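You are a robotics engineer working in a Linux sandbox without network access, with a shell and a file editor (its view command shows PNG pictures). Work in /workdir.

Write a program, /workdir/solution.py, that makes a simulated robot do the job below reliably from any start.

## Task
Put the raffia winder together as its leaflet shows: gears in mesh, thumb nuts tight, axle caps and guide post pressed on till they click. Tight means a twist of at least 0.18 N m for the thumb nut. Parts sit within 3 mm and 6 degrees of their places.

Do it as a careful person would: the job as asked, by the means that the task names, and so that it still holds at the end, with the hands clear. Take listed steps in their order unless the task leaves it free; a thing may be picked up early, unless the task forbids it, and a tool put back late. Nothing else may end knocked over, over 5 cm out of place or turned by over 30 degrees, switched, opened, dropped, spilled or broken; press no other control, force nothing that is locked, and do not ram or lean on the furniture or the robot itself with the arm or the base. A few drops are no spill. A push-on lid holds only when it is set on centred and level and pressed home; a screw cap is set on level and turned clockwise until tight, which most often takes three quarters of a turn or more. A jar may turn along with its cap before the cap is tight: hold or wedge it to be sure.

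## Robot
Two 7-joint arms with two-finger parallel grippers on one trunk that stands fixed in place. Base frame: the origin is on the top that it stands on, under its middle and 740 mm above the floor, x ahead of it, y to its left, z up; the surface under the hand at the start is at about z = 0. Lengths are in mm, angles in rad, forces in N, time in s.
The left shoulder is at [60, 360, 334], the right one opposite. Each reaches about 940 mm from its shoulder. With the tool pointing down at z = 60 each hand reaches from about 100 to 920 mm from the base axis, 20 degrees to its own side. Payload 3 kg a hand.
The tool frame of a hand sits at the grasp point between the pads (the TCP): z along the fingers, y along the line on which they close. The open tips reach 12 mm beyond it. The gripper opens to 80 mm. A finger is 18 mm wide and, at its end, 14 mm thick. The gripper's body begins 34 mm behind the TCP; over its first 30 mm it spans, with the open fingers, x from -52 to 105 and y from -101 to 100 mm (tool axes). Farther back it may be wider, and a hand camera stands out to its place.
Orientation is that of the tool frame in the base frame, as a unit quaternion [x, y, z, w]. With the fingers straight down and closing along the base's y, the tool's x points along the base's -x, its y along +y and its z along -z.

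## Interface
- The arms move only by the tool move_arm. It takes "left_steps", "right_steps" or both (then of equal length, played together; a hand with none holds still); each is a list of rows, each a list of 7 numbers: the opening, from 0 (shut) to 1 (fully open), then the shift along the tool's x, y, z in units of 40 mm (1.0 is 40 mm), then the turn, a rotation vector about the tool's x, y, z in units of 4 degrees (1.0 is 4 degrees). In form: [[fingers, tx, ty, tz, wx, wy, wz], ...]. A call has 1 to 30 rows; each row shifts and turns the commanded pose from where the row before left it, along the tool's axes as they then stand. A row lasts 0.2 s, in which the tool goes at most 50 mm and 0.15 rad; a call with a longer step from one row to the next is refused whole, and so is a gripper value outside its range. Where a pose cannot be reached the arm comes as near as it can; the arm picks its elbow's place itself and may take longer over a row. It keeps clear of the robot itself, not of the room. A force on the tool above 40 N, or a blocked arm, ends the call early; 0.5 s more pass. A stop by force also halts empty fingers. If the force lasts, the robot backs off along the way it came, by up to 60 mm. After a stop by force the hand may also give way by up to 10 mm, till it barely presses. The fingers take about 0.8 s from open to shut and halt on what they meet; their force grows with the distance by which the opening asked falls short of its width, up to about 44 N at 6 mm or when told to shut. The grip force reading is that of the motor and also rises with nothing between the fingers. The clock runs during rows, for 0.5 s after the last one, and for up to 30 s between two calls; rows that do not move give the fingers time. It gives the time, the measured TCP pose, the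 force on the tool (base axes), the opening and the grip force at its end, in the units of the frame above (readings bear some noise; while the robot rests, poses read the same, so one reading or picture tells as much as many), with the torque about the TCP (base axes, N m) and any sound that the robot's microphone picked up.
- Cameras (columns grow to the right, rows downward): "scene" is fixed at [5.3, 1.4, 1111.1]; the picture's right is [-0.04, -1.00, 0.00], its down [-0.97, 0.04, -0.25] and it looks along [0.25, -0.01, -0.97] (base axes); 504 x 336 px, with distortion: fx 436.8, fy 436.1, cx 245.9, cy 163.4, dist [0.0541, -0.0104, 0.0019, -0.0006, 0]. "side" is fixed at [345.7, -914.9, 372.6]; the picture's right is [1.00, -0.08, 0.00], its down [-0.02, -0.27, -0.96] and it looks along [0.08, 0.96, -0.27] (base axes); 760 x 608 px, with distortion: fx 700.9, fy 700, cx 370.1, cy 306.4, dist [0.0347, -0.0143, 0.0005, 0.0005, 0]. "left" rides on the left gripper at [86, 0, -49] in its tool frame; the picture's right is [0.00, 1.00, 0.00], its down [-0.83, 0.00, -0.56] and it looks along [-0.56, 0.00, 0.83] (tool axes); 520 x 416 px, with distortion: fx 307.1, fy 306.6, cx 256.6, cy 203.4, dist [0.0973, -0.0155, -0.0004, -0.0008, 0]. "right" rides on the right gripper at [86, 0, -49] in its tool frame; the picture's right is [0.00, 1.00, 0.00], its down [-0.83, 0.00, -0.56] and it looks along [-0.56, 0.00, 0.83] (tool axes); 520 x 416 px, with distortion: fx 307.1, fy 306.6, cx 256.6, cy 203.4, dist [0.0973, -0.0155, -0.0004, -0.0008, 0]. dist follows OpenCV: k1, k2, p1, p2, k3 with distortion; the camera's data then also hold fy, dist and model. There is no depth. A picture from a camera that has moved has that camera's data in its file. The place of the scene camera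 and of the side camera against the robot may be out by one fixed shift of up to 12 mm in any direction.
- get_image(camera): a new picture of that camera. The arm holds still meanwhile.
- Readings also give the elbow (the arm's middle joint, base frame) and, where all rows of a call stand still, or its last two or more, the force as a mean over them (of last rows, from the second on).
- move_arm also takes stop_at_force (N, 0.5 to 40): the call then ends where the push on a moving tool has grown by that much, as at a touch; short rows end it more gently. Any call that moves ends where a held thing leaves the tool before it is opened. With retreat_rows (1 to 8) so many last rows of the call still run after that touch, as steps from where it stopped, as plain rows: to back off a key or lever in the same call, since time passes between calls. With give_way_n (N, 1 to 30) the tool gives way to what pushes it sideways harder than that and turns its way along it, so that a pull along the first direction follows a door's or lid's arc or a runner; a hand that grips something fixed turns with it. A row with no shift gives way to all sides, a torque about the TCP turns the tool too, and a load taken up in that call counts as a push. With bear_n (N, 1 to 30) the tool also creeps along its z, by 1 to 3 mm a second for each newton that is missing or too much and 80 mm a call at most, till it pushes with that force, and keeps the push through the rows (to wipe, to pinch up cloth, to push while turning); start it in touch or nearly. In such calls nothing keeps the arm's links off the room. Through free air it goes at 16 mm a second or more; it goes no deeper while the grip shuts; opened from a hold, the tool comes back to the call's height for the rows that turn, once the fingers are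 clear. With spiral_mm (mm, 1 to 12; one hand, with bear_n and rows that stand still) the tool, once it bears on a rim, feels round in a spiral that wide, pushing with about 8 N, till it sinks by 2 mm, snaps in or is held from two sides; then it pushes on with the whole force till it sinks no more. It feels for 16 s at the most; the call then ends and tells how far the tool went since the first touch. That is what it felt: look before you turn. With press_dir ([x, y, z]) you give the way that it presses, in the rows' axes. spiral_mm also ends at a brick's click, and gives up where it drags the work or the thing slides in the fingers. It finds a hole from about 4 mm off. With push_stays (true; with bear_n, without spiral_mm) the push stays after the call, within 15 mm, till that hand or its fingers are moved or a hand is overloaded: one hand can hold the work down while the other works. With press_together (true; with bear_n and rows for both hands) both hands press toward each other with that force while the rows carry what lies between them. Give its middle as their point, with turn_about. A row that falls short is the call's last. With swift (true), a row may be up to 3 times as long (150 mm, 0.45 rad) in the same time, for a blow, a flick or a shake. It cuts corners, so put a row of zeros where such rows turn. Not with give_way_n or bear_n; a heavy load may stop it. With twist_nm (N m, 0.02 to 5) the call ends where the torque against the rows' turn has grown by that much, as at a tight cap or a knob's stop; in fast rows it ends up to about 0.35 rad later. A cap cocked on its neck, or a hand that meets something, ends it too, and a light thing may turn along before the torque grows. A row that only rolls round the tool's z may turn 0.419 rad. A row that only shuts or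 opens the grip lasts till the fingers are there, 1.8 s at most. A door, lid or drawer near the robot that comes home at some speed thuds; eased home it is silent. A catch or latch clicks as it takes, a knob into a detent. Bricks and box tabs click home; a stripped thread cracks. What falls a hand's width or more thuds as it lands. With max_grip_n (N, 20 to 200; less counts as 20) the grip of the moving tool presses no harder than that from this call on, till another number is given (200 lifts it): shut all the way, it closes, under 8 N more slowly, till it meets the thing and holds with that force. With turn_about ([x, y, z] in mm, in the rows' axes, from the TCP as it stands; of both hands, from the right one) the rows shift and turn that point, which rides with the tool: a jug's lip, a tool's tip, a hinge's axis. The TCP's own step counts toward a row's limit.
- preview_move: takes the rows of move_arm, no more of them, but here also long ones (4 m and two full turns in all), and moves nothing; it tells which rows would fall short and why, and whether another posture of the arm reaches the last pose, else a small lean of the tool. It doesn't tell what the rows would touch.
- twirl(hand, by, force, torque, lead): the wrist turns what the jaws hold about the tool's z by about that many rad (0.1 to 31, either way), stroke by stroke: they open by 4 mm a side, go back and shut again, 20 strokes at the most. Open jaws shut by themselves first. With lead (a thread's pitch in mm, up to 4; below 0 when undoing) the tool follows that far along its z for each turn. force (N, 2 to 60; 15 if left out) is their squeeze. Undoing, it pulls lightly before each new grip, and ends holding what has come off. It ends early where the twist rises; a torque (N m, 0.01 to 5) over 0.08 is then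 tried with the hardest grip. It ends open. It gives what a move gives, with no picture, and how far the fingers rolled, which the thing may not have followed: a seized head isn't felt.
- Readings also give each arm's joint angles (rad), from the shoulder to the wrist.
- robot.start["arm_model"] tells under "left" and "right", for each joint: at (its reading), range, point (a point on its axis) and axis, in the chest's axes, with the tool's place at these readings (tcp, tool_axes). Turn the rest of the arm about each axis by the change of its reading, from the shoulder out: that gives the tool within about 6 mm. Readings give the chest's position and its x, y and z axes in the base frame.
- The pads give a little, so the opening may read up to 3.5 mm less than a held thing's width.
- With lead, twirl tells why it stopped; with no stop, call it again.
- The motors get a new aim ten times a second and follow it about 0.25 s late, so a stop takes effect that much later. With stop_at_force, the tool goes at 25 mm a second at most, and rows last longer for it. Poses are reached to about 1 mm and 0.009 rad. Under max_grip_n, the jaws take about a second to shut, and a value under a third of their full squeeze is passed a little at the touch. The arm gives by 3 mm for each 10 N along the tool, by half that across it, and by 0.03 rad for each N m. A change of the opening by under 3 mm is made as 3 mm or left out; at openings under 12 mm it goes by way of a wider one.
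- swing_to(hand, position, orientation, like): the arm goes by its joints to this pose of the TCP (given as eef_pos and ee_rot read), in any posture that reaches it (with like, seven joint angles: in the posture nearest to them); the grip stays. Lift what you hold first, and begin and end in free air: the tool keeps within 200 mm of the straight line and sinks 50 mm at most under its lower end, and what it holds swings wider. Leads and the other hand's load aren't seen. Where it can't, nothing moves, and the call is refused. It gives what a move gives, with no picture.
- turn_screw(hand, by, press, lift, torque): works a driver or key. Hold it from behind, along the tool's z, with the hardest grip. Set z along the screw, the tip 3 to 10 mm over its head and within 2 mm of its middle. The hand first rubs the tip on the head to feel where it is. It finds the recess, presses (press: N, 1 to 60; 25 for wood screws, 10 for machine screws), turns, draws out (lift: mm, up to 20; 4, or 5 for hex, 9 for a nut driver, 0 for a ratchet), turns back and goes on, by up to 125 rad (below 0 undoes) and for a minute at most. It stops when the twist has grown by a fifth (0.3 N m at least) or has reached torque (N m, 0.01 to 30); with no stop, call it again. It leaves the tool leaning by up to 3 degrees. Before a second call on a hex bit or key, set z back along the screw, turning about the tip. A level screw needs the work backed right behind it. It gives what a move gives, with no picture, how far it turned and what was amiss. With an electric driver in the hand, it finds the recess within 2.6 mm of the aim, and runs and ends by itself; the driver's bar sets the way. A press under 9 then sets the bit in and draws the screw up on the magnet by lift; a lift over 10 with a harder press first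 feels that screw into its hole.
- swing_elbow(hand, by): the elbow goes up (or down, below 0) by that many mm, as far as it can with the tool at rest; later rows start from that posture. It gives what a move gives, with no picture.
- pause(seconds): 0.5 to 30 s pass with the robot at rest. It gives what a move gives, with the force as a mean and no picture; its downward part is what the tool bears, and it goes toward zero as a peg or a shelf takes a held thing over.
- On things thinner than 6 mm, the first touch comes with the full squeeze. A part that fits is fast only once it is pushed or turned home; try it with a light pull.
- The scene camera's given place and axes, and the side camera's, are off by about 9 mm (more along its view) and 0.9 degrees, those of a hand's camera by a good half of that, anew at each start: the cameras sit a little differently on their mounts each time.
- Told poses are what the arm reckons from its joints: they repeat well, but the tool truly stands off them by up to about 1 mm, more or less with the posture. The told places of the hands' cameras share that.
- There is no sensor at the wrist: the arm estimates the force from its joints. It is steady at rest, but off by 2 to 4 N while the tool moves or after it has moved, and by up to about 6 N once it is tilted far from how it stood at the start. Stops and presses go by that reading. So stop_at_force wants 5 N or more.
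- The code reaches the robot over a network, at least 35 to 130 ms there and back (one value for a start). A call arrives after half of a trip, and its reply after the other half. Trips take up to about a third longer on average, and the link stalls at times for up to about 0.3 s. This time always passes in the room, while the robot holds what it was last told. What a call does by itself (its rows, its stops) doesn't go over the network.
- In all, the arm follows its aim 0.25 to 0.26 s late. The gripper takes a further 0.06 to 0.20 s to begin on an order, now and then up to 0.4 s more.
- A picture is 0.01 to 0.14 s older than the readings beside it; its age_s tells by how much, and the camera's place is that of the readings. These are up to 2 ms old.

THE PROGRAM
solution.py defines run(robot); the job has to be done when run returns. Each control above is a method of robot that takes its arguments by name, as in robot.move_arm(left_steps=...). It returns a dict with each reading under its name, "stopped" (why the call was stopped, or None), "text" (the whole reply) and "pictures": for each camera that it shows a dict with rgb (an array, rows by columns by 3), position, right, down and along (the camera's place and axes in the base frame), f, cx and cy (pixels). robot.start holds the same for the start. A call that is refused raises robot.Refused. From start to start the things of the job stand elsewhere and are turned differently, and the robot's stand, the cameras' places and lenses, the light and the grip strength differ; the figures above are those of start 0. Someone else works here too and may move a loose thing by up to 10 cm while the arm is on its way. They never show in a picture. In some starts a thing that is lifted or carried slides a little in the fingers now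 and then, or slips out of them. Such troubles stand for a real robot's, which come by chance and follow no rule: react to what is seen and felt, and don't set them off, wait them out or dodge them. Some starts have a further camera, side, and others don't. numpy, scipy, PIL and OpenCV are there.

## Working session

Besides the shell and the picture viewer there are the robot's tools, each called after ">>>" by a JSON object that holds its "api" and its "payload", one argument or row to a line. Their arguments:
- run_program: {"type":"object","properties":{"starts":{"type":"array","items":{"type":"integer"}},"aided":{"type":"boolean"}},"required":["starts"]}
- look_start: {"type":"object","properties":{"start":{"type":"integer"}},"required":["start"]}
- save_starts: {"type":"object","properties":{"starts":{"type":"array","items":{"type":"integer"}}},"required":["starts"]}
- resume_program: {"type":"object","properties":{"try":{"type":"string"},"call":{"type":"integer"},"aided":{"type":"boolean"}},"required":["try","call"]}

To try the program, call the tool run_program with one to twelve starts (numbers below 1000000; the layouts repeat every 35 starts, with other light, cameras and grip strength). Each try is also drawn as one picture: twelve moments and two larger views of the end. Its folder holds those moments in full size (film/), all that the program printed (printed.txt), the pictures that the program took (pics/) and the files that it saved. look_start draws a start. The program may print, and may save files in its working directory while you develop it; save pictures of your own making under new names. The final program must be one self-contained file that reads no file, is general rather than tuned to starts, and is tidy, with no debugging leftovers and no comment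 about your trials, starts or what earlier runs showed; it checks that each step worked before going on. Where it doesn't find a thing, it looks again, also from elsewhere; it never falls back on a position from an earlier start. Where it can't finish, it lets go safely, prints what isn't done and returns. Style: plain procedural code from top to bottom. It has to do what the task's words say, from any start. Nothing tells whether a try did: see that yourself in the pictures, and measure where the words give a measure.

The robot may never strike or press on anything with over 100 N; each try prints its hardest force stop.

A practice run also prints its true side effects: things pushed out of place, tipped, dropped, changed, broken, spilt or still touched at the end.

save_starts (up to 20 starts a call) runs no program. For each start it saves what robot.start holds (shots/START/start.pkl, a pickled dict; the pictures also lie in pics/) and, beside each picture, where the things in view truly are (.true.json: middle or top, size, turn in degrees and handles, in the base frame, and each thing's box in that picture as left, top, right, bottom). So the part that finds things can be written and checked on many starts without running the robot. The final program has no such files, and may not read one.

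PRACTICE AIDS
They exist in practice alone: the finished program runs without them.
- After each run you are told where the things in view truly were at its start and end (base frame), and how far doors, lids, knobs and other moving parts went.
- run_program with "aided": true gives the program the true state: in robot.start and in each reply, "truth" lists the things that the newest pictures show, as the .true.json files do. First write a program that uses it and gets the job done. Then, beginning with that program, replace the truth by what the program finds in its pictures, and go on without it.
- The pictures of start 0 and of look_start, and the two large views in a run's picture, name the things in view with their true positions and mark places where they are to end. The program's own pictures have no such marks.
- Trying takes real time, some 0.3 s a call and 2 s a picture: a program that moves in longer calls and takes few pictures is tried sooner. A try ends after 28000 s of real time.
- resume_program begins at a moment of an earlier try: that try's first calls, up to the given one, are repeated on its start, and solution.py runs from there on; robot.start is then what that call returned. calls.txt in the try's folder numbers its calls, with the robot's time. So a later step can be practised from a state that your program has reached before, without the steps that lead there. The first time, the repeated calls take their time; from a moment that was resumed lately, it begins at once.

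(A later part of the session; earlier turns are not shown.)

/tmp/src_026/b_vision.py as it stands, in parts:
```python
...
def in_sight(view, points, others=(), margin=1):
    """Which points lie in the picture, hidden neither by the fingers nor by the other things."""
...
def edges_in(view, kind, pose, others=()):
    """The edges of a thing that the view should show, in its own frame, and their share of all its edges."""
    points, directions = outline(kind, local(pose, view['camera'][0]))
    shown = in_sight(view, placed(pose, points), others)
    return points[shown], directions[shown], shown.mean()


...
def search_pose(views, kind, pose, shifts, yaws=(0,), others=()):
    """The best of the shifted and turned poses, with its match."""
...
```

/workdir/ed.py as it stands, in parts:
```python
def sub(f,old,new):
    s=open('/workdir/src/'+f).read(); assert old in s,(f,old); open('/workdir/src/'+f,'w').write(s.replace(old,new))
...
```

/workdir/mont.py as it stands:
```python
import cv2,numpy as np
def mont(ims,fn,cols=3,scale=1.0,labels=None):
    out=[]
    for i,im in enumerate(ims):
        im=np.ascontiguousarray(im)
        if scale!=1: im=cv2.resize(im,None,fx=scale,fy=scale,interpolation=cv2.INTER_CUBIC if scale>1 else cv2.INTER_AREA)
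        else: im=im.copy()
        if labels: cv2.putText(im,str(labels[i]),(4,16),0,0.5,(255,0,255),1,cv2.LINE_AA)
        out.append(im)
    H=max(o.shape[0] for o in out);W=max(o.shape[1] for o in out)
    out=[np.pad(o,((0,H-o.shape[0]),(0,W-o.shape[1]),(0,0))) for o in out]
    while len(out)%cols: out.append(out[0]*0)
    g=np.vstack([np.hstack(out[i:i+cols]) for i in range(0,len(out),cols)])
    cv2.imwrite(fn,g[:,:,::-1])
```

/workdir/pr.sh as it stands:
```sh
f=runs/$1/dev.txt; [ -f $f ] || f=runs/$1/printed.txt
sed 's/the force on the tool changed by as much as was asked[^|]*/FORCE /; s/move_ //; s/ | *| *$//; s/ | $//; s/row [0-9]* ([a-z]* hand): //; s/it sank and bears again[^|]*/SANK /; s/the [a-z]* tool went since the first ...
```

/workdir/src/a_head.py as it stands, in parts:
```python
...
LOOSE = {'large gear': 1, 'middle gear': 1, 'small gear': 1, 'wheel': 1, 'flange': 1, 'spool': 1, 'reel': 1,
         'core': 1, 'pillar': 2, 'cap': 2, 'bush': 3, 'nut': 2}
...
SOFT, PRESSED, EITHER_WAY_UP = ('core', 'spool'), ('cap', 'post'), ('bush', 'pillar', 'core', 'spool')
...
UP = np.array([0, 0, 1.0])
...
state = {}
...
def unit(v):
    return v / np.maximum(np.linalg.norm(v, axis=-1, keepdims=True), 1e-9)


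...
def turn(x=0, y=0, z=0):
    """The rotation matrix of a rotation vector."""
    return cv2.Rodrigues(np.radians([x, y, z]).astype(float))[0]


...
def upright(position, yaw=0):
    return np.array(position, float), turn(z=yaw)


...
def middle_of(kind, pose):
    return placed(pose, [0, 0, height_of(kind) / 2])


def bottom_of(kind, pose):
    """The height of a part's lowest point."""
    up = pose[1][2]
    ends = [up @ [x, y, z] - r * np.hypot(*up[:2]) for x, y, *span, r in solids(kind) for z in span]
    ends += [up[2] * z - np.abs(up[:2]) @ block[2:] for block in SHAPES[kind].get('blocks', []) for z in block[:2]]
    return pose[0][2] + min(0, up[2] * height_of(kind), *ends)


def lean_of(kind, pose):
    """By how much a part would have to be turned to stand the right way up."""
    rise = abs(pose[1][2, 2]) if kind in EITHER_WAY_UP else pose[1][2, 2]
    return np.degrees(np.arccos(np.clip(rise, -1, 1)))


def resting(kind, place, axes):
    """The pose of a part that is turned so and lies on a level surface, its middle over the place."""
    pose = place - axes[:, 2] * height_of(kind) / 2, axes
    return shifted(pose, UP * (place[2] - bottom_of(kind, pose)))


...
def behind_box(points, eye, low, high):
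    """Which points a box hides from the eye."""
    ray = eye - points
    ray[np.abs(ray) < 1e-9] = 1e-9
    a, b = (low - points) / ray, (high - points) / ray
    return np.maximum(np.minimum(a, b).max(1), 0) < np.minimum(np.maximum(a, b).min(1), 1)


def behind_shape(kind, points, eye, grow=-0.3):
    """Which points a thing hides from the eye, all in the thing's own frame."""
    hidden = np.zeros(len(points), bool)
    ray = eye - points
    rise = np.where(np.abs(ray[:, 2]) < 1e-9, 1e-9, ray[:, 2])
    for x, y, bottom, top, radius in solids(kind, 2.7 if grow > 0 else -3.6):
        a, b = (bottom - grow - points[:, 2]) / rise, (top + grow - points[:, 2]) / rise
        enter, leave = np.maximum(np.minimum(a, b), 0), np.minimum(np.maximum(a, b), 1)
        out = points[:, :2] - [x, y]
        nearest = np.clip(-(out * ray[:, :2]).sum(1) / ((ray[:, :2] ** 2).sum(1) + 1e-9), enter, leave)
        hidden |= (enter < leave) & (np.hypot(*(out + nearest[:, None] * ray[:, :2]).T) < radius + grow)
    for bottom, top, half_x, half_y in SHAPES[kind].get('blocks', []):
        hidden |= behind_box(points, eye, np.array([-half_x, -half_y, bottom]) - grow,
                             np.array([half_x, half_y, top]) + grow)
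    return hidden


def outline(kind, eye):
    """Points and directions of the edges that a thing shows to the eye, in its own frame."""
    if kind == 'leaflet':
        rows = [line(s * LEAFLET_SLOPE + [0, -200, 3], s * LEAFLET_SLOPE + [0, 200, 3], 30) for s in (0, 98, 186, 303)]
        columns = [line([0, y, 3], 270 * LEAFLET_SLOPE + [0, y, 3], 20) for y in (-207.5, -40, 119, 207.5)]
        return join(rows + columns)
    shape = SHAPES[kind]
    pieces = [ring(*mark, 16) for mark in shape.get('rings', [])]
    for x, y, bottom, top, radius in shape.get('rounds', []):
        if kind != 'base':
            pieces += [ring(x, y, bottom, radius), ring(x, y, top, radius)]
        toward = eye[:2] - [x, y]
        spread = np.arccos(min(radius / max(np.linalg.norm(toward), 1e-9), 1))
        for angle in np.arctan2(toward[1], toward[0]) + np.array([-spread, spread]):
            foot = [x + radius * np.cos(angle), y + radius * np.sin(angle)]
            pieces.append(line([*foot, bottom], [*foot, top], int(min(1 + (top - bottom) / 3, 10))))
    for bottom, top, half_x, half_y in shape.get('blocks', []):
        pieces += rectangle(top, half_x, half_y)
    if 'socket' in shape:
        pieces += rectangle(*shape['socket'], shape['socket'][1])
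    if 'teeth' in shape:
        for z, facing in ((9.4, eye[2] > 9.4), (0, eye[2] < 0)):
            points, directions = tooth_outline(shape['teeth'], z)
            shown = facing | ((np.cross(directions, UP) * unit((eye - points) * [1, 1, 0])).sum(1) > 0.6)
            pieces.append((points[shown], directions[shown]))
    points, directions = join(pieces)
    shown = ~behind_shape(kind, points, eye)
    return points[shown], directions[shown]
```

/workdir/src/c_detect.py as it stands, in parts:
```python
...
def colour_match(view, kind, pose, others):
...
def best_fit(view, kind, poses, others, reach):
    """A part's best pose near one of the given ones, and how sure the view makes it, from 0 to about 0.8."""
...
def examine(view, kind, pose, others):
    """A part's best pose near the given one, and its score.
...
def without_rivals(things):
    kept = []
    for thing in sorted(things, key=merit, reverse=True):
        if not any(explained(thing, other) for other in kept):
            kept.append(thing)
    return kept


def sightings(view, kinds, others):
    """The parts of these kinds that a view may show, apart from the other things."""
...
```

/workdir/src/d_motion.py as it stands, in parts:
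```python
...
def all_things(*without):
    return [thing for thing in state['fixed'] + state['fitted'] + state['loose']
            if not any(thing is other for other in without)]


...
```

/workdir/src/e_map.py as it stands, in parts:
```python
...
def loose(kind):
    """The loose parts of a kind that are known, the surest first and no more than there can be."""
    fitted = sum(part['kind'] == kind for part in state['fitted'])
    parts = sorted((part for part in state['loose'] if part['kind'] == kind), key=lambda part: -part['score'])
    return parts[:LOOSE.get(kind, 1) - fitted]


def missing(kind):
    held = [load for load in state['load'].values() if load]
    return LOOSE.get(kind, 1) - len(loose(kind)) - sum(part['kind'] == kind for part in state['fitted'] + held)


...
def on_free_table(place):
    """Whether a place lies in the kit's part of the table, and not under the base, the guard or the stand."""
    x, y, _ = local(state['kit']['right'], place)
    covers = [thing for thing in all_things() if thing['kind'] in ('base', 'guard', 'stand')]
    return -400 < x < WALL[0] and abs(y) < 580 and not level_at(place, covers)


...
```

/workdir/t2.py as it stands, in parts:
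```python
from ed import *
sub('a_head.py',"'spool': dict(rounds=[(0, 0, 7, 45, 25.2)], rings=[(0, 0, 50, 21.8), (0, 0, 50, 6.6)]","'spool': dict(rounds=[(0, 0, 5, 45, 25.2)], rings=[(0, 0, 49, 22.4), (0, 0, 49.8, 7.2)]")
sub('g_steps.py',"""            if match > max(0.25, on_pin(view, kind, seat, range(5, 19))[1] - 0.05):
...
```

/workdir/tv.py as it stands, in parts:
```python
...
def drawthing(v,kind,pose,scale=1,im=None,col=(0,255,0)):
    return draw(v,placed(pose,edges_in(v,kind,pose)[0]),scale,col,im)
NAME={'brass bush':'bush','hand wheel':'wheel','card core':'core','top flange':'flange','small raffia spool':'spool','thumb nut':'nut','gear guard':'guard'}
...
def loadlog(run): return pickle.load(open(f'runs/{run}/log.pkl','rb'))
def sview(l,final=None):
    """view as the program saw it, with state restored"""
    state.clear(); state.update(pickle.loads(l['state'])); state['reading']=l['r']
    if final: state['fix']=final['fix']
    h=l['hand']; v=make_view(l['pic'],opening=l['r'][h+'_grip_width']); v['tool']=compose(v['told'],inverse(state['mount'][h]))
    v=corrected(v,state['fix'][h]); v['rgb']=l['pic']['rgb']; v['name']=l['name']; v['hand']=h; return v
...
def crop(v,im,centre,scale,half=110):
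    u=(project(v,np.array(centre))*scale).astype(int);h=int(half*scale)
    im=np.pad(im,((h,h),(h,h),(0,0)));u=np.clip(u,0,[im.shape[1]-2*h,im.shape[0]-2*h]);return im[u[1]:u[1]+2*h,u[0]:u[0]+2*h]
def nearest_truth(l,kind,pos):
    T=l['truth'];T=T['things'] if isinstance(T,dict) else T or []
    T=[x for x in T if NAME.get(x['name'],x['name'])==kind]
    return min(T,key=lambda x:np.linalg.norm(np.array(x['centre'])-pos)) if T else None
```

View /workdir/runs/027_start1/film.png

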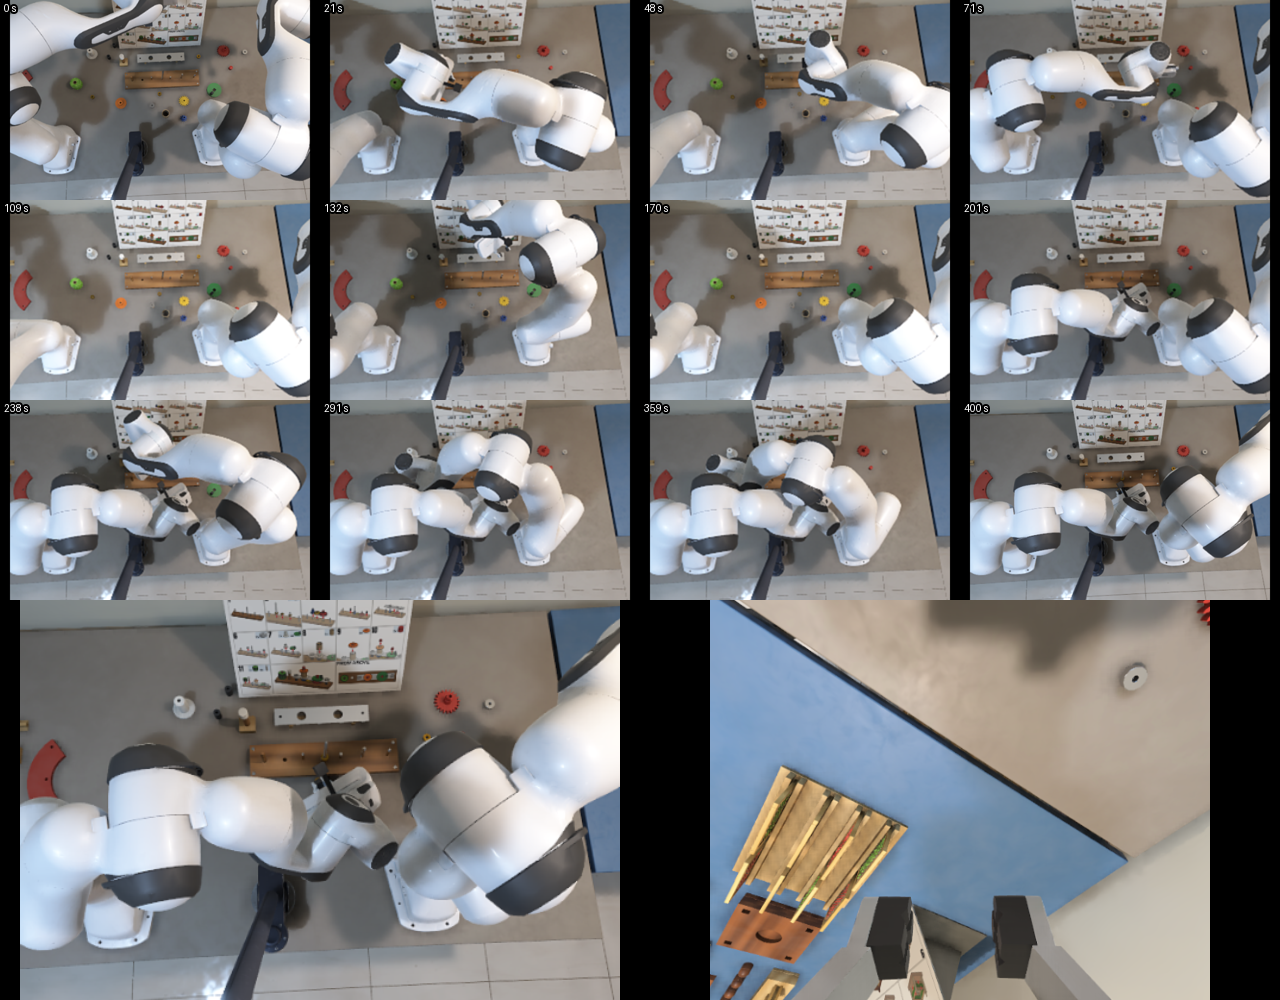

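```bash
cd /workdir; sh pr.sh 027_start9 200 | grep -v PREVIEW | tail -42; echo; sh pr.sh 027_start0 200 | grep -v PREVIEW | tail -62
```

```text
[60] pick bush [303.4 -111.1 0. ] l530 y48 t0 ro0 score 0.86 True w 17.2 err [0.4 -0.1 -0.3] tilt 0
[61] DROP bush [303.3 -110.9 93. ] kit [-81.8 -75.8 93. ] 30
[63] caught False
[63] search ['bush'] []
[70] found [([317.0, -26.0, -0.0], 0, 0.9, 'err [-0.1 -0.1 -0.4] tilt 0'), ([296.0, -111.0, 0.0], 0, 0.87, 'err [-1.2 0.2 -0.3] tilt 0'), ([252.0, 171.0, -0.0], 0, 0.83, 'err [-0.5 1.2 -0.4] tilt 0')]
[76] pick bush [296.1 -111.2 -0. ] r343 y-17 t0 ro0 score 0.87 True w 17.2 err [-0.9 -0.2 -0.4] tilt 0
[79] grip 0.7 moved [-0.3 -0.1 -0. ] [-0. -0. -0.] err [-0.6 -0.1 -0.8] tilt 0
[79] over r458 y-0 t-0 ro1 seat [384.1 -37.2 17.6] shift [-0.3 0.1 -0.4]
[83] lowered True 97.3 off [0.4 0.6]
[86] on pin [-0.1 0.2 0.2] yaw 14.9 match 0.73 err [-1. -0. -0.6] tilt 0
[86] on pin [0.3 0.5 6.4] yaw 14.9 match 0.59 err [-0.6 0.3 5.7] tilt 0
[86] confirm True seat yaw 14.9
[86] ===== 1 bush t 152.4
[94] pick bush [252.2 170.3 0.1] l270 y15 t12 ro0 score 0.83 True w 17.2 err [0.2 0.3 -0.3] tilt 0
[96] DROP bush [371.5 -34.3 171.1] kit [-13.5 0.8 171.1] 67
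[97] l [371.4 -34.4 169.6] F [-0.7 -0.4 5.4] Mz -0.04 w 33.0 | | heard: thud
[98] caught False
[98] search ['bush'] []
[103] found [([317.0, -26.0, -0.0], 0, 0.9, 'err [-0.1 -0.1 -0.4] tilt 0'), ([359.0, -17.0, 18.0], 0, 0.74, 'err [-1.1 0. -0.3] tilt 0')]
[112] pick bush [358.9 -17. 18. ] l481 y-128 t12 ro0 score 0.74 True w 17.5 err [-1.1 0. -0.3] tilt 0
[115] grip 0.61 moved [0.6 0. 0. ] [-0. -0.1 0. ] err [-1. 0.3 0.1] tilt 0
[115] over l544 y-7 t12 ro-0 seat [384.5 -76. 18. ] shift [0.1 0.3 0. ]
[119] lowered True 18.0 off [0.8 -0.6]
[122] on pin [0.4 0.1 0.4] yaw 120.2 match 0.77 err [-0.1 0.1 0.1] tilt 0
[122] on pin [0.3 -0.1 5.9] yaw 120.2 match 0.33 err [-0.3 -0. 5.6] tilt 0
[122] confirm True seat yaw 120.2
[122] ===== 2 bush t 242.6
[128] pick bush [317.1 -25.4 0. ] l463 y-109 t12 ro0 score 0.9 True w 18.2 err [0.1 0.6 -0.3] tilt 0
[130] DROP bush [340.7 -69.3 131.4] kit [-44.3 -34.2 131.4] 65
[132] caught False
[132] search ['bush'] []
[138] found [([354.0, -34.0, 18.0], 0, 0.5, 'err [0.9 1.9 -4.3] tilt 90')]
[145] pick bush [353.9 -34.1 18. ] r439 y102 t12 ro0 score 0.5 False w 31.0 err [0.9 1.9 -4.3] tilt 90
[156] pick bush [353.9 -34.1 18. ] l491 y-157 t12 ro0 score 0.5 False w 30.7 err [-1.1 -0.1 -4.3] tilt 90
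[167] pick bush [353.9 -34.1 18. ] r439 y87 t12 ro0 score 0.5 False w 30.7 err [-1.1 -0.1 -4.3] tilt 90
[167] search ['bush'] []
[185] ELBOW right [0.4 -0.2 1. 2.5 0.2 1.3 -0.1] [15.1, -302.4, 652.1]
[195] ELBOW left [0.3 -0.9 1. 2.9 0.5 1.5 -0.6] [-168.9, 361.0, 566.8]
[202] ELBOW right [0.1 -0.6 1. 2.8 0.3 1.5 -0.4] [-89.1, -307.1, 619.9]
[212] found [([486.0, 176.0, 25.0], 90, 0.52, 'err [101.5 208.4 2.3] tilt 0')]
[214] pick bush [486.5 176. 25.3] r682 y39 t25 ro0 score 0.52 False LEAN 90 w 30.7 err [101.5 208.4 2.3] tilt 0
[214] end t 483.2 cpu 121

[202] pick bush [467.8 5.3 0.1] r548 y93 t0 ro0 score 0.79 False w 30.8 
[210] l [468.6 6.4 16.2] F [0.1 -1.3 1. ] Mz -0.04 w 30.4 | FORCE
[212] pick bush [468.4 6.9 0. ] l540 y-184 t0 ro0 score 0.79 True w 16.7 
[213] DROP bush [468.4 7.3 74.3] kit [83.6 -59.2 74.3] -35
[215] caught False
[215] search ['bush'] []
[219] found [([437.0, 40.0, -0.0], 0, 0.82, '')]
[225] pick bush [436.5 39.8 -0. ] l498 y40 t25 ro0 score 0.82 True w 16.7 
[228] grip 0.8 moved [-0.5 0.1 -0.4] [-0. -0. 0.] 
[228] over l512 y-10 t25 ro-0 seat [384.5 -28.4 18.2] shift [-0.3 2.1 0.2]
[231] lowered True 39.5 off [0.2 -0.6]
[234] on pin [0.1 0.4 -1.3] yaw -60.0 match 0.62 
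[234] on pin [0.3 0.1 5.6] yaw -60.0 match 0.5 
[234] confirm True seat yaw -60.0
[234] ===== 3 small gear t 499.0
[243] pick small gear [230.4 -356.9 0.3] r173 y-1 t35 ro0 score 0.86 True w 19.4 
[246] grip 0.67 moved [0.5 0.1 -0.1] [0.3 -0. -0.4] 
[247] r [322.6 -179. 29.8] F [1.2 1.7 0.1] Mz 0.25 w 19.4 | FORCE
[249] set down True [321.9 -178.7 75.3] r319 y-17 t35 ro-1
[255] pick small gear [319.2 -179.9 0.3] r316 y40 t0 ro0 score 1 True w 20.1 
[258] grip 0.39 moved [-0.2 -0. -0.6] [0. 0.1 0.1] 
[258] over r533 y-8 t-0 ro0 seat [385.1 62.5 27.8] shift [0. 0.1 -0.2]
[263] lowered True 84.5 off [0. 0.]
[266] on pin [-0.1 -0.4 0.4] yaw 90.2 match 0.46 
[266] on pin [0.2 0.2 8.8] yaw 108.6 match 0.22 
[266] confirm True seat yaw 90.5
[266] ===== 4 middle gear t 556.6
[272] pick middle gear [373.9 -376.8 -0.3] r317 y18 t0 ro0 score 0.91 True w 19.9 
[275] grip 0.45 moved [0.2 0. -0.8] [0. 0. -0.] 
[275] over r503 y81 t0 ro0 seat [385.1 23.5 27.9] shift [0.1 0.1 -0.1]
[278] lowered True 28.5 off [0.5 -0.4]
[281] on pin [0.5 -0.1 0.4] yaw 123.6 match 0.69 err [0.6 -0.6 -0.3] tilt 0 yawerr -0.2
[281] on pin [0.5 -0.2 7.5] yaw 118.2 match 0.13 err [0.5 -0.7 6.8] tilt 0 yawerr -5.5
[281] confirm True seat yaw 123.3
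[281] ===== 5 large gear t 583.1
[287] pick large gear [497.2 -368.2 0.1] r437 y1 t0 ro0 score 0.84 True w 19.6 err [-0.8 -0.2 -0. ] tilt 0 yawerr -0.6
[290] grip 0.4 moved [-0.3 0.1 -0.5] [0. 0. -0.] err [-0.1 -0.6 0. ] tilt 0 yawerr -0.3
[290] over r463 y11 t0 ro0 seat [384.9 -30.8 28. ] shift [0.1 -0.2 0. ]
[293] lowered True 29.6 off [-0. -0.]
[296] on pin [-0. 0.3 0.2] yaw 90.1 match 0.58 err [-0.1 -0.5 0.1] tilt 0 yawerr 0.1
[296] on pin [-0.1 0.3 7.1] yaw 99.6 match 0.16 err [-0.2 -0.5 7. ] tilt 0 yawerr -8.4
[296] confirm True seat yaw 90.2
[296] ===== 6 pillar t 610.0
[304] pick pillar [135.6 217.5 0.1] l165 y32 t45 ro0 score 0.7 True w 16.0 err [-1.4 0.5 0. ] tilt 0
[306] DROP pillar [158.7 204.8 91.3] kit [-225.5 139.2 91.3] 68
[308] search ['pillar'] []
[318] found [([177.0, 305.0, -0.0], 0, 0.8, 'err [-0.9 3.1 -0.1] tilt 0'), ([90.0, 234.0, 9.0], 90, 0.43, 'err [9.1 -2.8 0.9] tilt 90')]
[324] pick pillar [176.2 303.1 0.1] l133 y-5 t53 ro0 score 0.6 True w 16.8 err [-1.8 1.1 0. ] tilt 0
[327] grip 0.77 moved [0.1 0. -0.8] [-0. -0. 0.] err [-0.9 -0.6 1.3] tilt 0
[328] l [363.7 501.3 26.7] F [0.8 0.1 2.8] Mz 0.13 w 16.8 | FORCE
[330] set down True [363.6 501.6 71.9] l335 y5 t53 ro-0
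[336] pick pillar [360.4 499.3 -0. ] l332 y5 t12 ro0 score 1 True w 17.0 err [-0.6 -0.7 -0.1] tilt 0
[339] grip 0.82 moved [-0.6 0.1 -0.4] [-0. -0.1 0. ] err [-0.5 0.4 -0.5] tilt 0
[339] over l406 y67 t12 ro-0 seat [384.2 117.8 18.2] shift [-0.9 1.4 0.2]
[342] lowered True 18.0 off [0.4 -0.1]
[345] on pin [-0.1 -0.2 0.1] yaw 0.4 match 0.63 err [-0.9 0.6 0.2] tilt 0
[345] on pin [0.2 -0. 6.4] yaw 0.4 match 0.34 err [-0.6 0.8 6.6] tilt 0
[345] confirm True seat yaw 0.4
[345] ===== 7 pillar t 716.1
[345] search [] [('pillar', np.float64(0.43))]
[348] found [([90.0, 234.0, 9.0], 90, 0.43, 'err [9.1 -2.8 0.9] tilt 90')]
[351] end t 735.2 cpu 169
```

```bash
cd /workdir; cat > v1.py <<'E'
from tv import *
L=loadlog('027_start9'); ims=[]
for l in L:
    n=int(l['name'].split()[0])
    if 132<n<170:
        v=sview(l); x=nearest_truth(l,'bush',[355,-35,27]); c=np.array(x['centre'])
        print(n,l['hand'],x, round(np.linalg.norm(v['camera'][0]-c)))
        im=cv2.resize(v['rgb'],None,fx=5,fy=5,interpolation=cv2.INTER_CUBIC)
        ims.append(crop(v,im,c,5,32))
        pose,s=examine(v,'bush',upright([353.9,-34.1,18]),all_things(*loose('bush')))
        print(pose[0],lean_of('bush',pose),s)
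        ims.append(crop(v,drawthing(v,'bush',pose,5),c,5,32))
cv2.imwrite('/tmp/a.png',np.vstack([np.hstack(ims[0::2]),np.hstack(ims[1::2])])[...,::-1])
E
python v1.py
```

```text
138 right {'name': 'brass bush', 'centre': [353.0, -36.0, 27.0], 'size': [19.0, 19.0, 10.0], 'yaw': 168.0, 'tilt': 90, 'foot_top_z': [14.0, 39.0]} 287
[354.91 -34.21  18.01] 0.0 0.5004927532756958
141 right {'name': 'brass bush', 'centre': [353.0, -36.0, 27.0], 'size': [19.0, 19.0, 10.0], 'yaw': 168.0, 'tilt': 90, 'foot_top_z': [14.0, 39.0]} 157
[354.91 -32.34  27.33] 89.99999676161484 0.4299910751076971
152 left {'name': 'brass bush', 'centre': [355.0, -34.0, 27.0], 'size': [19.0, 19.0, 10.0], 'yaw': 150.0, 'tilt': 90, 'foot_top_z': [14.0, 39.0]} 141
[353.68 -37.5   27.37] 89.99999514310983 0.4576009115764493
163 right {'name': 'brass bush', 'centre': [355.0, -34.0, 27.0], 'size': [19.0, 19.0, 10.0], 'yaw': 150.0, 'tilt': 90, 'foot_top_z': [14.0, 39.0]} 156
[351.3  -38.54  27.26] 89.99999720745271 0.49876330519618706
```

View /tmp/a.png

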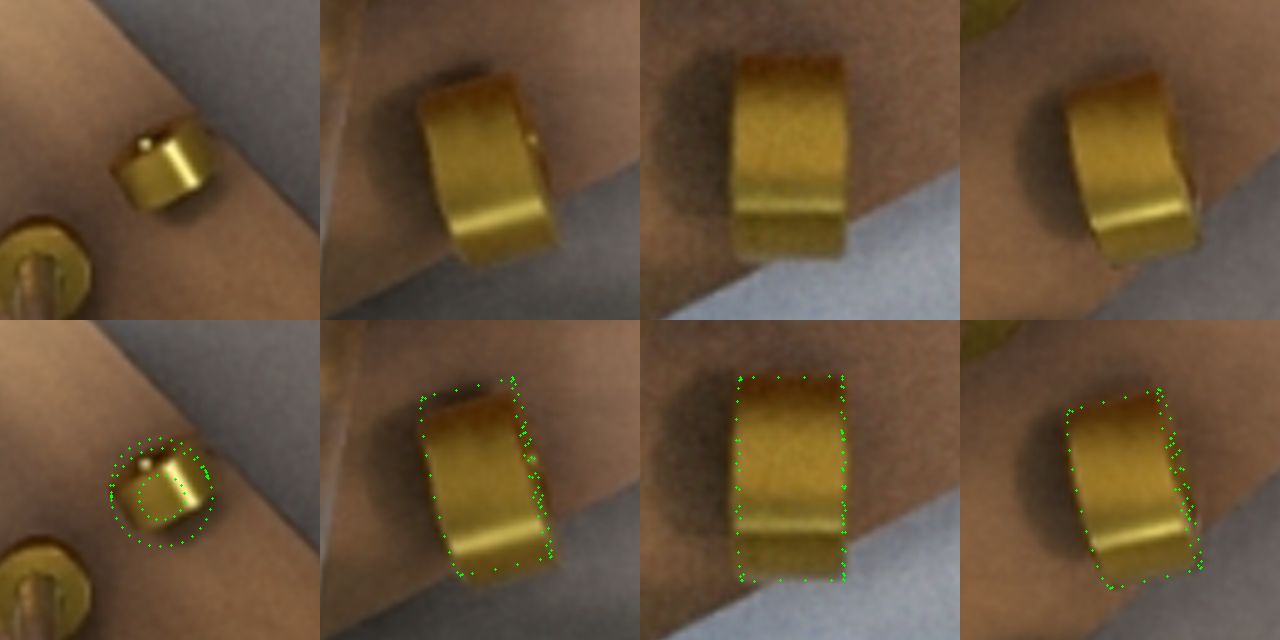

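```bash
cd /workdir; cat > v2.py <<'E'
from tv import *
L=loadlog('027_start9'); ims=[]
for l in L:
    n=int(l['name'].split()[0])
    if 132<n<170:
        v=sview(l); x=nearest_truth(l,'bush',[355,-35,27]); c=np.array(x['centre'])
        others=all_things(*loose('bush'))
        p0=upright([353.9,-34.1,18])
        print(n,'share standing',edges_in(v,'bush',p0,others)[2],[ (p['pose'][0],p['score']) for p in state['loose'] if p['kind']=='bush'])
        for tilt in (0,90):
            place=np.array([c[0],c[1],18])
            poses=[resting('bush',place,turn(z=y)@turn(y=tilt)) for y in (range(0,360,10) if tilt else [0])]
            pose,s=best_fit(v,'bush',poses,others,6)
            m=search_pose([v],'bush',pose,np.zeros((1,3)),others=others)[1]
            print('  ',tilt,middle_of('bush',pose),'score %.2f match %.2f colour %.2f share %.2f n %d'%(s,m,colour_match(v,'bush',pose,others),edges_in(v,'bush',pose,others)[2],len(edges_in(v,'bush',pose,others)[0])))
E
python v2.py; sh pr.sh 027_start0 200 | grep -v PREVIEW | head -52 | tail -46
```

```text
138 share standing 0.7761194029850746 []
   0 [353.48 -35.19  22.66] score 0.49 match 0.51 colour 0.85 share 0.78 n 52
   90 [346.46 -37.58  27.3 ] score 0.24 match 0.31 colour 0.42 share 0.94 n 64
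141 share standing 0.7761194029850746 [(array([353.87, -34.06,  18.02]), np.float64(0.5004151478670151))]
   0 [355.36 -34.86  22.69] score 0.40 match 0.46 colour 0.52 share 0.78 n 52
   90 [352.59 -36.74  27.3 ] score 0.46 match 0.46 colour 0.93 share 0.94 n 64
152 share standing 0.7761194029850746 [(array([353.87, -34.06,  18.02]), np.float64(0.5004151478670151))]
   0 [359.46 -31.58  22.6 ] score 0.27 match 0.34 colour 0.67 share 0.64 n 43
   90 [356.   -33.48  27.37] score 0.46 match 0.46 colour 0.96 share 0.96 n 70
163 share standing 0.7761194029850746 [(array([353.87, -34.06,  18.02]), np.float64(0.5004151478670151))]
   0 [356.3  -33.02  22.61] score 0.45 match 0.47 colour 0.64 share 0.78 n 52
   90 [353.72 -34.57  27.26] score 0.50 match 0.50 colour 0.98 share 0.94 n 64
[70] DROP bush [396.9 105.9 169.2] kit [12.4 39.6 169.2] 67
[71] l [396.7 105.9 168.9] F [0.8 0.8 -2.1] Mz 0.14 w 32.8 | | heard: thud
[72] caught False
[72] search ['bush'] []
[81] found [([308.0, -294.0, -0.0], 0, 0.84, 'err [-0.3 -0.6 -0.4] tilt 0'), ([467.0, 6.0, -0.0], 0, 0.82, 'err [-0.6 -0.5 -0.4] tilt 180'), ([229.0, -190.0, 0.0], 0, 0.81, 'err [0.2 0.3 -0.3] tilt 0'
[87] pick bush [229.9 -187.6 -0.1] l575 y13 t0 ro0 score 0.85 True w 17.9 err [0.9 2.4 -0.5] tilt 0
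[90] grip 0.81 moved [-0.8 0. -0.1] [0. 0. -0.] err [0.4 1.2 -0.5] tilt 0
[90] over l440 y-2 t0 ro-0 seat [384.6 64.9 17.9] shift [-0.5 2.5 -0.1]
[93] lowered True 95.7 off [0.2 -0.3]
[96] on pin [0. -0.1 -0.1] yaw 15.1 match 0.75 err [-0.4 1.8 -0.5] tilt 0
[96] on pin [0.3 -0.4 6.1] yaw 15.1 match 0.49 err [-0.1 1.5 5.7] tilt 0
[96] confirm True seat yaw 15.1
[96] ===== 1 bush t 171.1
[103] pick bush [309.8 -291.8 0. ] l699 y-111 t12 ro0 score 0.83 True w 17.3 err [1.8 1.2 -0.3] tilt 0
[105] DROP bush [302.6 -292.3 129.9] kit [-83.1 -358.4 129.9] -35
[106] l [302.5 -292.3 129.7] F [1. 0.9 0.2] Mz -0.1 w 32.5 | | heard: thud
[107] caught False
[107] search ['bush'] []
[114] found [([467.0, 6.0, -0.0], 0, 0.82, 'err [-0.6 -0.5 -0.4] tilt 180'), ([215.0, -268.0, 0.0], 0, 0.56, 'err [-0.5 0.2 -4.3] tilt 90')]
[117] pick bush [219.7 -267.5 9.3] r183 y-1 t35 ro0 score 0.54 False LEAN 90 w 30.9 err [-0.8 -0.3 0.3] tilt 90
[123] pick bush [210.8 -266.7 9.4] r183 y-20 t45 ro0 score 0.55 True LEAN 90 w 16.8 err [-0.7 2.1 0.4] tilt 90
[124] r [241.1 -261.6 17. ] F [-0.1 1.8 0.1] Mz 0.32 w 16.8 | FORCE
[126] set down False [240.6 -261.6 61.9] r206 y-18 t45 ro-0
[126] search ['bush'] []
[133] found [([467.0, 6.0, -0.0], 0, 0.82, 'err [-0.6 -0.5 -0.4] tilt 180'), ([234.0, -263.0, 9.0], 90, 0.57, 'err [0.1 -0.5 0.3] tilt 90')]
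[136] ELBOW right [-0.5 -0.1 0.9 3. 0.3 0.7 -3.1] [113.0, -312.9, 653.0]
[140] ELBOW right [-0.5 -0.1 1. 3. 0.3 0.7 -3.1] [113.1, -311.9, 653.1]
[140] pick bush [234.8 -263.2 9.1] r205 y161 t-28 ro0 score 0.79 True LEAN 90 w 16.8 err [1.4 -0.3 0.1] tilt 90
[147] set down True [161.4 5.9 61.6] r380 y0 t45 ro-0
[147] search ['bush'] []
[152] ELBOW left [0. -0. 1.3 2.4 0. 1.3 -0. ] [69.9, 280.9, 651.1]
[153] found [([160.0, 3.0, -0.0], 0, 0.88, 'err [-0.3 2. -0.4] tilt 180'), ([467.0, 6.0, -0.0], 0, 0.82, 'err [-0.6 -0.5 -0.4] tilt 180')]
[160] pick bush [160.5 3. -0.2] l371 y29 t12 ro0 score 0.89 True w 17.7 err [0.5 2. -0.5] tilt 180
[163] grip 0.66 moved [-0.5 0. -0.2] [-0. -0.1 0. ] err [-0.3 2.4 -0.1] tilt 180
[163] over l467 y-14 t12 ro-0 seat [384.8 26.1 17.8] shift [-0.2 2.6 -0.2]
[167] lowered True 17.8 off [0.2 -0.1]
[170] on pin [0.3 -0. -1. ] yaw -14.6 match 0.75 
[170] on pin [0.5 -0.5 7.2] yaw -14.6 match 0.38 
[170] confirm True seat yaw -14.6
[170] ===== 2 bush t 353.3
[177] pick guard [487. 68.2 12. ] l544 y-52 t0 ro4 score 1 False w 55.6 
[183] pick guard [486.4 68.6 11.9] l539 y-51 t0 ro0 score 1 True w 43.5 
[186] grip 0.63 moved [-1.5 0. 1.5] [0. -1.2 -0.2] 
[187] l [390.2 369.9 12.3] F [-1. 0.9 1.2] Mz -0.09 w 43.5 | FORCE
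[189] set down True [390.1 369.6 56.8] l330 y44 t-1 ro0
[189] search [] [('bush', np.float64(0.48))]
```

```bash
cd /workdir; for d in runs/026_*; do echo $d $(grep -c PREVIEW $d/dev.txt) $(grep PREVIEW $d/dev.txt | cut -d']' -f1 | tr -d '[' | tr '\n' ' ' | cut -c1-120); done; cat runs/026_*/dev.txt runs/027_start[09]/dev.txt | grep PREVIEW | sed 's/.*(row [0-9]*: //; s/short by.*//' | sort | uniq -c | sort -rn | head
```

```text
runs/026_start12 16 122 123 124 125 126 127 128 129 130 131 132 133 134 135 136 137
runs/026_start13 0
runs/026_start14 0
runs/026_start18 0
runs/026_start2 0
runs/026_start23 0
runs/026_start28 0
runs/026_start4 0
runs/026_start5 0
runs/026_start6 0
runs/026_start7 69 171 172 173 174 270 271 272 273 274 275 276 277 278 279 280 281 282 283 284 285 286 287 288 289 290 291 292 293 294 295
runs/026_start8 0
     85 the arm would meet the other arm; 
```

```bash
cd /workdir; grep -A22 '^\[121\]\|^\[11[0-9]\] =====' runs/026_start12/dev.txt | cut -c1-150 | awk 'NR<4||NR%4==0' | head -12; grep -B2 -A6 '^\[171\]' runs/026_start7/dev.txt | cut -c1-170; grep -B3 -A1 '^\[270\]' runs/026_start7/dev.txt | cut -c1-170; grep -n "PREVIEW" runs/027_start1/dev.txt | sed -n '130,400p' | awk 'NR%25==0' | cut -c1-150; sed -n '/^50[3-9] /p' runs/027_start1/calls.txt
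```

```text
[115] ===== 4 middle gear t 206.3
[121] pick middle gear [ 192.7 -172.9   -0.1] l551 y61 t0 ro0 score 0.83 True w 19.6 err [ 0.7  0.1 -0.7] tilt 0 yawerr 0.1
[122] PREVIEW left hand would fall short: row 3 (row 3: the arm would meet the other arm; short by 4.0 mm and 0.0 rad; another posture of the arm reac
[123] PREVIEW left hand would fall short: row 3 (row 3: the arm would meet the other arm; short by 4.0 mm and 0.0 rad; another posture of the arm reac
[127] PREVIEW left hand would fall short: row 2 (row 2: the arm would meet the other arm; short by 4.0 mm and 0.0 rad; another posture of the arm reac
[130] PREVIEW left hand would fall short: row 3 (row 3: the arm would meet the other arm; short by 4.0 mm and 0.0 rad; another posture of the arm reac
[134] PREVIEW left hand would fall short: row 3 (row 3: the arm would meet the other arm; short by 4.0 mm and 0.0 rad; another posture of the arm reac
[137] over l551 y60 t0 ro-0 NONE
[149] pick middle gear [ 220.5 -100.6   -0.1] l488 y26 t0 ro0 score 1 True w 19.3 err [-0.5  0.4 -0.7] tilt 0 yawerr -0.1
[164] pick large gear [   9.  -176.3   -0.1] r192 y73 t53 ro0 score 0.57 False w 80.0 err [-1.   0.7 -0.2] tilt 0 yawerr -0.1
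[170] pick large gear [  10.8 -177.1   -0.4] r191 y-75 t45 ro0 score 0.81 True w 19.6 err [ 0.8 -0.1 -0.5] tilt 0 yawerr -0.1
[171] PREVIEW right hand would fall short: row 17, 18, 19, 20, 21 (row 17: the arm would meet the other arm; short by 37.0 mm and 0.0 rad; another posture of the arm reac
[172] PREVIEW right hand would fall short: row 10, 11, 12, 13 (row 10: the arm would meet the other arm; short by 28.0 mm and 0.0 rad; another posture of the arm reaches 
[173] PREVIEW right hand would fall short: row 18, 19, 20, 21 (row 18: the arm would meet the other arm; short by 28.0 mm and 0.0 rad; another posture of the arm reaches 
[174] PREVIEW right hand would fall short: row 17, 18, 19, 20, 21 (row 17: the arm would meet the other arm; short by 37.0 mm and 0.0 rad; another posture of the arm reac
[177] grip 0.68 moved [0.8 0.  0.3] [-0.1  0.1  0.1] err [ 0.8  1.2 -1.3] tilt 0 yawerr -0.2
[178]   move_ r [141.9  65.   28.3] F [-1.7 -0.6  4.2] Mz 0.23 w 19.6 | row 9 (right hand): the force on the tool changed by as much as was asked; the comma | 
[180] set down [140.3  60.6  -0. ]
[264] grip 0.62 moved [0.7 0.  0.3] [ 0. -0. -0.] err [ 0.3  0.9 -1.4] tilt 1
[265]   move_ r [ 259.1 -156.2   19.9] F [-0.8 -0.5  2.3] Mz 0.31 w 24.9 | row 8 (right hand): the force on the tool changed by as much as was asked; the comma | 
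[267] set down [ 259.1 -159.8   -0. ]
[270] PREVIEW left hand would fall short: row 13, 14, 15, 16, 17, 18 (row 13: the arm would meet the other arm; short by 92.0 mm and 0.105 rad; another posture of the arm
[271] PREVIEW left hand would fall short: row 14, 15 (row 14: the arm would meet the other arm; short by 42.0 mm and 0.0 rad; another posture of the arm reaches the last 
182:[264] PREVIEW left hand would fall short: row 2, 3, 4, 5, 6, 7, 8, 9, 10, 11, 12, 13, 14, 15, 16, 17, 18 (row 2: the arm would meet the other arm;
207:[289] PREVIEW left hand would fall short: row 2, 3, 4, 5, 6, 7, 8, 9, 10, 11, 12, 13, 14, 15, 16, 17 (row 2: the arm would meet the other arm; sho
233:[314] PREVIEW left hand would fall short: row 2, 3, 4, 5, 6, 7, 8, 9, 10, 11, 12, 13, 14, 15, 16, 17, 18, 19 (row 2: the arm would meet the other 
258:[339] PREVIEW left hand would fall short: row 2, 3, 4, 5, 6, 7, 8, 9, 10, 11, 12, 13, 14, 15, 16, 17 (row 2: the arm would meet the other arm; sho
283:[364] PREVIEW left hand would fall short: row 2, 3, 4, 5, 6, 7, 8, 9, 10, 11, 12, 13, 14, 15, 16, 17 (row 2: the arm would meet the other arm; sho
319:[406] PREVIEW left hand would fall short: row 1, 2, 3, 4, 5, 6, 7, 8 (row 1: the arm would meet the other arm; short by 44.0 mm and 0.0 rad; anoth
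350:[431] PREVIEW left hand would fall short: row 1, 2, 3, 4, 5, 6, 7, 8, 9, 10, 11 (row 1: the arm would meet the other arm; short by 44.0 mm and 0.0
376:[456] PREVIEW left hand would fall short: row 1, 2, 3, 4, 5, 6, 7 (row 1: the arm would meet the other arm; short by 23.0 mm and 0.0 rad; another 
401:[481] PREVIEW left hand would fall short: row 1, 2, 3, 4, 5, 6, 7, 8, 9 (row 1: the arm would meet the other arm; short by 23.0 mm and 0.0 rad; an
430:[519] PREVIEW left hand would fall short: row 1, 2, 3, 4, 5, 6, 7, 8, 9, 10, 11, 12, 13, 14, 15 (row 1: the arm would meet the other arm; short by
503 360.6 s move_arm
504 360.9 s preview_move
505 368.5 s move_arm
506 370.1 s move_arm
507 370.4 s preview_move
508 372.9 s move_arm
509 373.1 s preview_move
```

```bash
cd /workdir; cp -r src /tmp/src_027; cat ed.py; python - <<'E'
from ed import *
sub('a_head.py',"""        a, b = (bottom - grow - points[:, 2]) / rise, (top + grow - points[:, 2]) / rise""","""        a, b = (bottom - grow - points[:, 2]) / rise, (top - 0.3 - points[:, 2]) / rise""")
sub('a_head.py',"""        hidden |= behind_box(points, eye, np.array([-half_x, -half_y, bottom]) - grow,
                             np.array([half_x, half_y, top]) + grow)""","""        hidden |= behind_box(points, eye, np.array([-half_x, -half_y, bottom]) - grow,
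                             np.array([half_x + grow, half_y + grow, top - 0.3]))""")
sub('a_head.py',"""    shown = ~behind_shape(kind, points, eye)
    return""","""    end_on = np.abs((directions * unit(eye - points))[:, :2].sum(1)) > 0.85
    shown = ~behind_shape(kind, points, eye) & ~end_on
    return""")
E
python v2.py
```

```text
def sub(f,old,new):
    s=open('/workdir/src/'+f).read(); assert old in s,(f,old); open('/workdir/src/'+f,'w').write(s.replace(old,new))
def between(f,a,b,new):
    s=open('/workdir/src/'+f).read(); i=s.index(a); j=s.index(b,i) if b else len(s); open('/workdir/src/'+f,'w').write(s[:i]+new+s[j:])
138 share standing 1.0 []
   0 [353.78 -33.67  22.67] score 0.53 match 0.53 colour 0.90 share 1.00 n 67
   90 [349.83 -32.14  27.3 ] score 0.38 match 0.38 colour 0.81 share 1.00 n 49
141 share standing 1.0 [(array([353.87, -34.06,  18.02]), np.float64(0.5004151478670151))]
   0 [352.5  -33.14  22.62] score 0.41 match 0.41 colour 0.66 share 1.00 n 67
   90 [352.16 -36.72  27.28] score 0.58 match 0.58 colour 0.90 share 1.00 n 45
152 share standing 1.0 [(array([353.87, -34.06,  18.02]), np.float64(0.5004151478670151))]
   0 [358.46 -30.35  22.68] score 0.31 match 0.31 colour 0.74 share 0.81 n 54
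   90 [356.02 -33.59  27.35] score 0.60 match 0.60 colour 0.94 share 1.00 n 49
163 share standing 1.0 [(array([353.87, -34.06,  18.02]), np.float64(0.5004151478670151))]
   0 [356.18 -32.98  22.62] score 0.44 match 0.44 colour 0.64 share 1.00 n 67
   90 [353.81 -34.51  27.26] score 0.68 match 0.68 colour 0.98 share 1.00 n 45
```

```bash
cd /workdir; export OMP_NUM_THREADS=1 OPENBLAS_NUM_THREADS=1; cat > evf.py <<'E'
# evaluation of sightings of fallen parts on logged views
from tv import *
ims=[]
for run in sys.argv[1:]:
    L=loadlog(run); known=[]
    for l in L:
        v=sview(l); T=l['truth'];T=T['things'] if isinstance(T,dict) else T or []
        for kind in sorted(state.get('fallen',())):
            if kind not in LOOSE or not (loose(kind) or missing(kind)) or any(x and x['kind']==kind for x in state['load'].values()): continue
            tr=[x for x in T if NAME.get(x['name'],x['name'])==kind]
            others=all_things(*[p for p in state['loose'] if p['kind']==kind])
            t0=time.time()
            F=without_rivals([t for t in sightings(v,[kind],others) if bottom_of(kind,t['pose'])>3 or on_free_table(middle_of(kind,t['pose']))])
            out=[]
            for f in F:
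                m=middle_of(kind,f['pose']); lean=lean_of(kind,f['pose']); d=np.linalg.norm(m-f['eye'])
                x=min(tr,key=lambda x:np.linalg.norm(m-x['centre'])) if tr else None
                e=np.linalg.norm(m-x['centre']) if x else 999
                if e<15:
                    tl=x['tilt'] if kind not in EITHER_WAY_UP else min(x['tilt'],180-x['tilt'])
                    x['seen']=1
                    if abs(tl-lean)>20: out.append(f'WRONG({tl}->{lean:.0f} {f["score"]:.2f} d{d:.0f})')
                    elif tl>20: out.append(f'ok({tl} {f["score"]:.2f} d{d:.0f} e{e:.1f})')
                    else: continue
                elif any(p['kind']==kind and p['score']>0.65 and np.linalg.norm(middle_of(kind,p['pose'])-m)<8 for p in state['loose']): continue
                else: out.append(f'FALSE({m.round()} {lean:.0f} {f["score"]:.2f} d{d:.0f})')
                if not out[-1].startswith('ok') : ims.append(crop(v,drawthing(v,kind,f['pose'],4),m,4,25))
            for x in tr:
                c=np.array(x['centre'])
                if 'seen' not in x and 20<x['tilt']<160+20*(kind not in EITHER_WAY_UP)+1 and in_sight(v,c[None]+UP*5,others)[0]:
                    out.append(f'MISS({x["tilt"]} d{np.linalg.norm(c-v["camera"][0]):.0f})'); ims.append(crop(v,cv2.resize(v['rgb'],None,fx=4,fy=4,interpolation=cv2.INTER_CUBIC),c,4,25))
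            if out: print(run[4:],l['name'].split()[0],kind,*out,f'{time.time()-t0:.1f}s')
ims=ims[:35]
if ims:
    ims+=[ims[0]*0]*(-len(ims)%7)
    cv2.imwrite('/tmp/a.png',np.vstack([np.hstack(ims[i:i+7]) for i in range(0,len(ims),7)])[...,::-1])
E
python evf.py 027_start0 027_start9
```

```text
start0 114 bush WRONG(90->0 0.56 d290) 1.4s
start0 117 bush ok(90 0.69 d144 e0.9) 0.4s
start0 120 bush ok(90 0.64 d148 e0.4) 0.4s
start0 130 bush ok(90 0.55 d280 e0.3) 1.0s
start0 133 bush ok(90 0.71 d178 e0.6) 0.5s
start0 137 bush ok(90 0.79 d121 e1.3) 1.6s
start0 192 bush FALSE([467.   8.   5.] 0 0.87 d195) FALSE([496. 126.   9.] 90 0.65 d216) FALSE([496. 102.   9.] 90 0.60 d207) FALSE([496.  74.   9.] 90 0.51 d199) FALSE([496.  47.   9.] 90 0.41 d194) 1.8s
start0 199 bush FALSE([502.  37.   9.] 90 0.40 d137) 1.7s
start0 209 bush FALSE([502. 113.   9.] 90 0.61 d208) FALSE([502.  38.   9.] 90 0.56 d151) FALSE([502.  84.   9.] 90 0.55 d184) 1.4s
start0 219 bush FALSE([437.  40.   5.] 0 0.82 d292) FALSE([496. 101.   9.] 90 0.54 d299) FALSE([496.  40.   9.] 90 0.52 d292) 1.3s
start0 312 pillar ok(90 0.58 d296 e1.8) FALSE([313. 310.  14.] 90 0.50 d338) 4.2s
start0 315 pillar ok(90 0.63 d198 e1.8) 2.4s
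start0 318 pillar ok(90 0.51 d201 e2.2) FALSE([115. 236.   9.] 90 0.47 d198) FALSE([ 59. 277.   9.] 90 0.45 d212) 3.0s
start0 321 pillar ok(90 0.59 d208 e1.4) 2.3s
start0 348 pillar ok(90 0.49 d203 e1.6) FALSE([115. 236.   9.] 90 0.48 d200) 2.6s
start9 103 bush FALSE([273.  62.  18.] 90 0.40 d323) 2.9s
start9 125 bush FALSE([282.  66.  14.] 0 0.58 d172) FALSE([309.  65.  18.] 90 0.43 d155) 1.5s
start9 138 bush WRONG(90->0 0.54 d292) 1.7s
start9 141 bush ok(90 0.57 d157 e1.1) 1.0s
start9 152 bush ok(90 0.60 d140 e1.1) 1.6s
start9 163 bush ok(90 0.66 d156 e1.4) 1.7s
start9 170 bush MISS(90 d283) 2.1s
start9 173 bush FALSE([298.  75.  19.] 90 0.40 d321) MISS(90 d283) 1.4s
start9 178 bush FALSE([297.  58.  19.] 90 0.42 d306) MISS(90 d348) 0.9s
start9 183 bush FALSE([ 388. -216.   27.] 90 0.44 d288) MISS(90 d357) 2.5s
start9 209 bush FALSE([491. 172.  25.] 90 0.56 d253) 0.4s
start9 212 bush FALSE([487. 171.  25.] 90 0.56 d194) 0.7s
```

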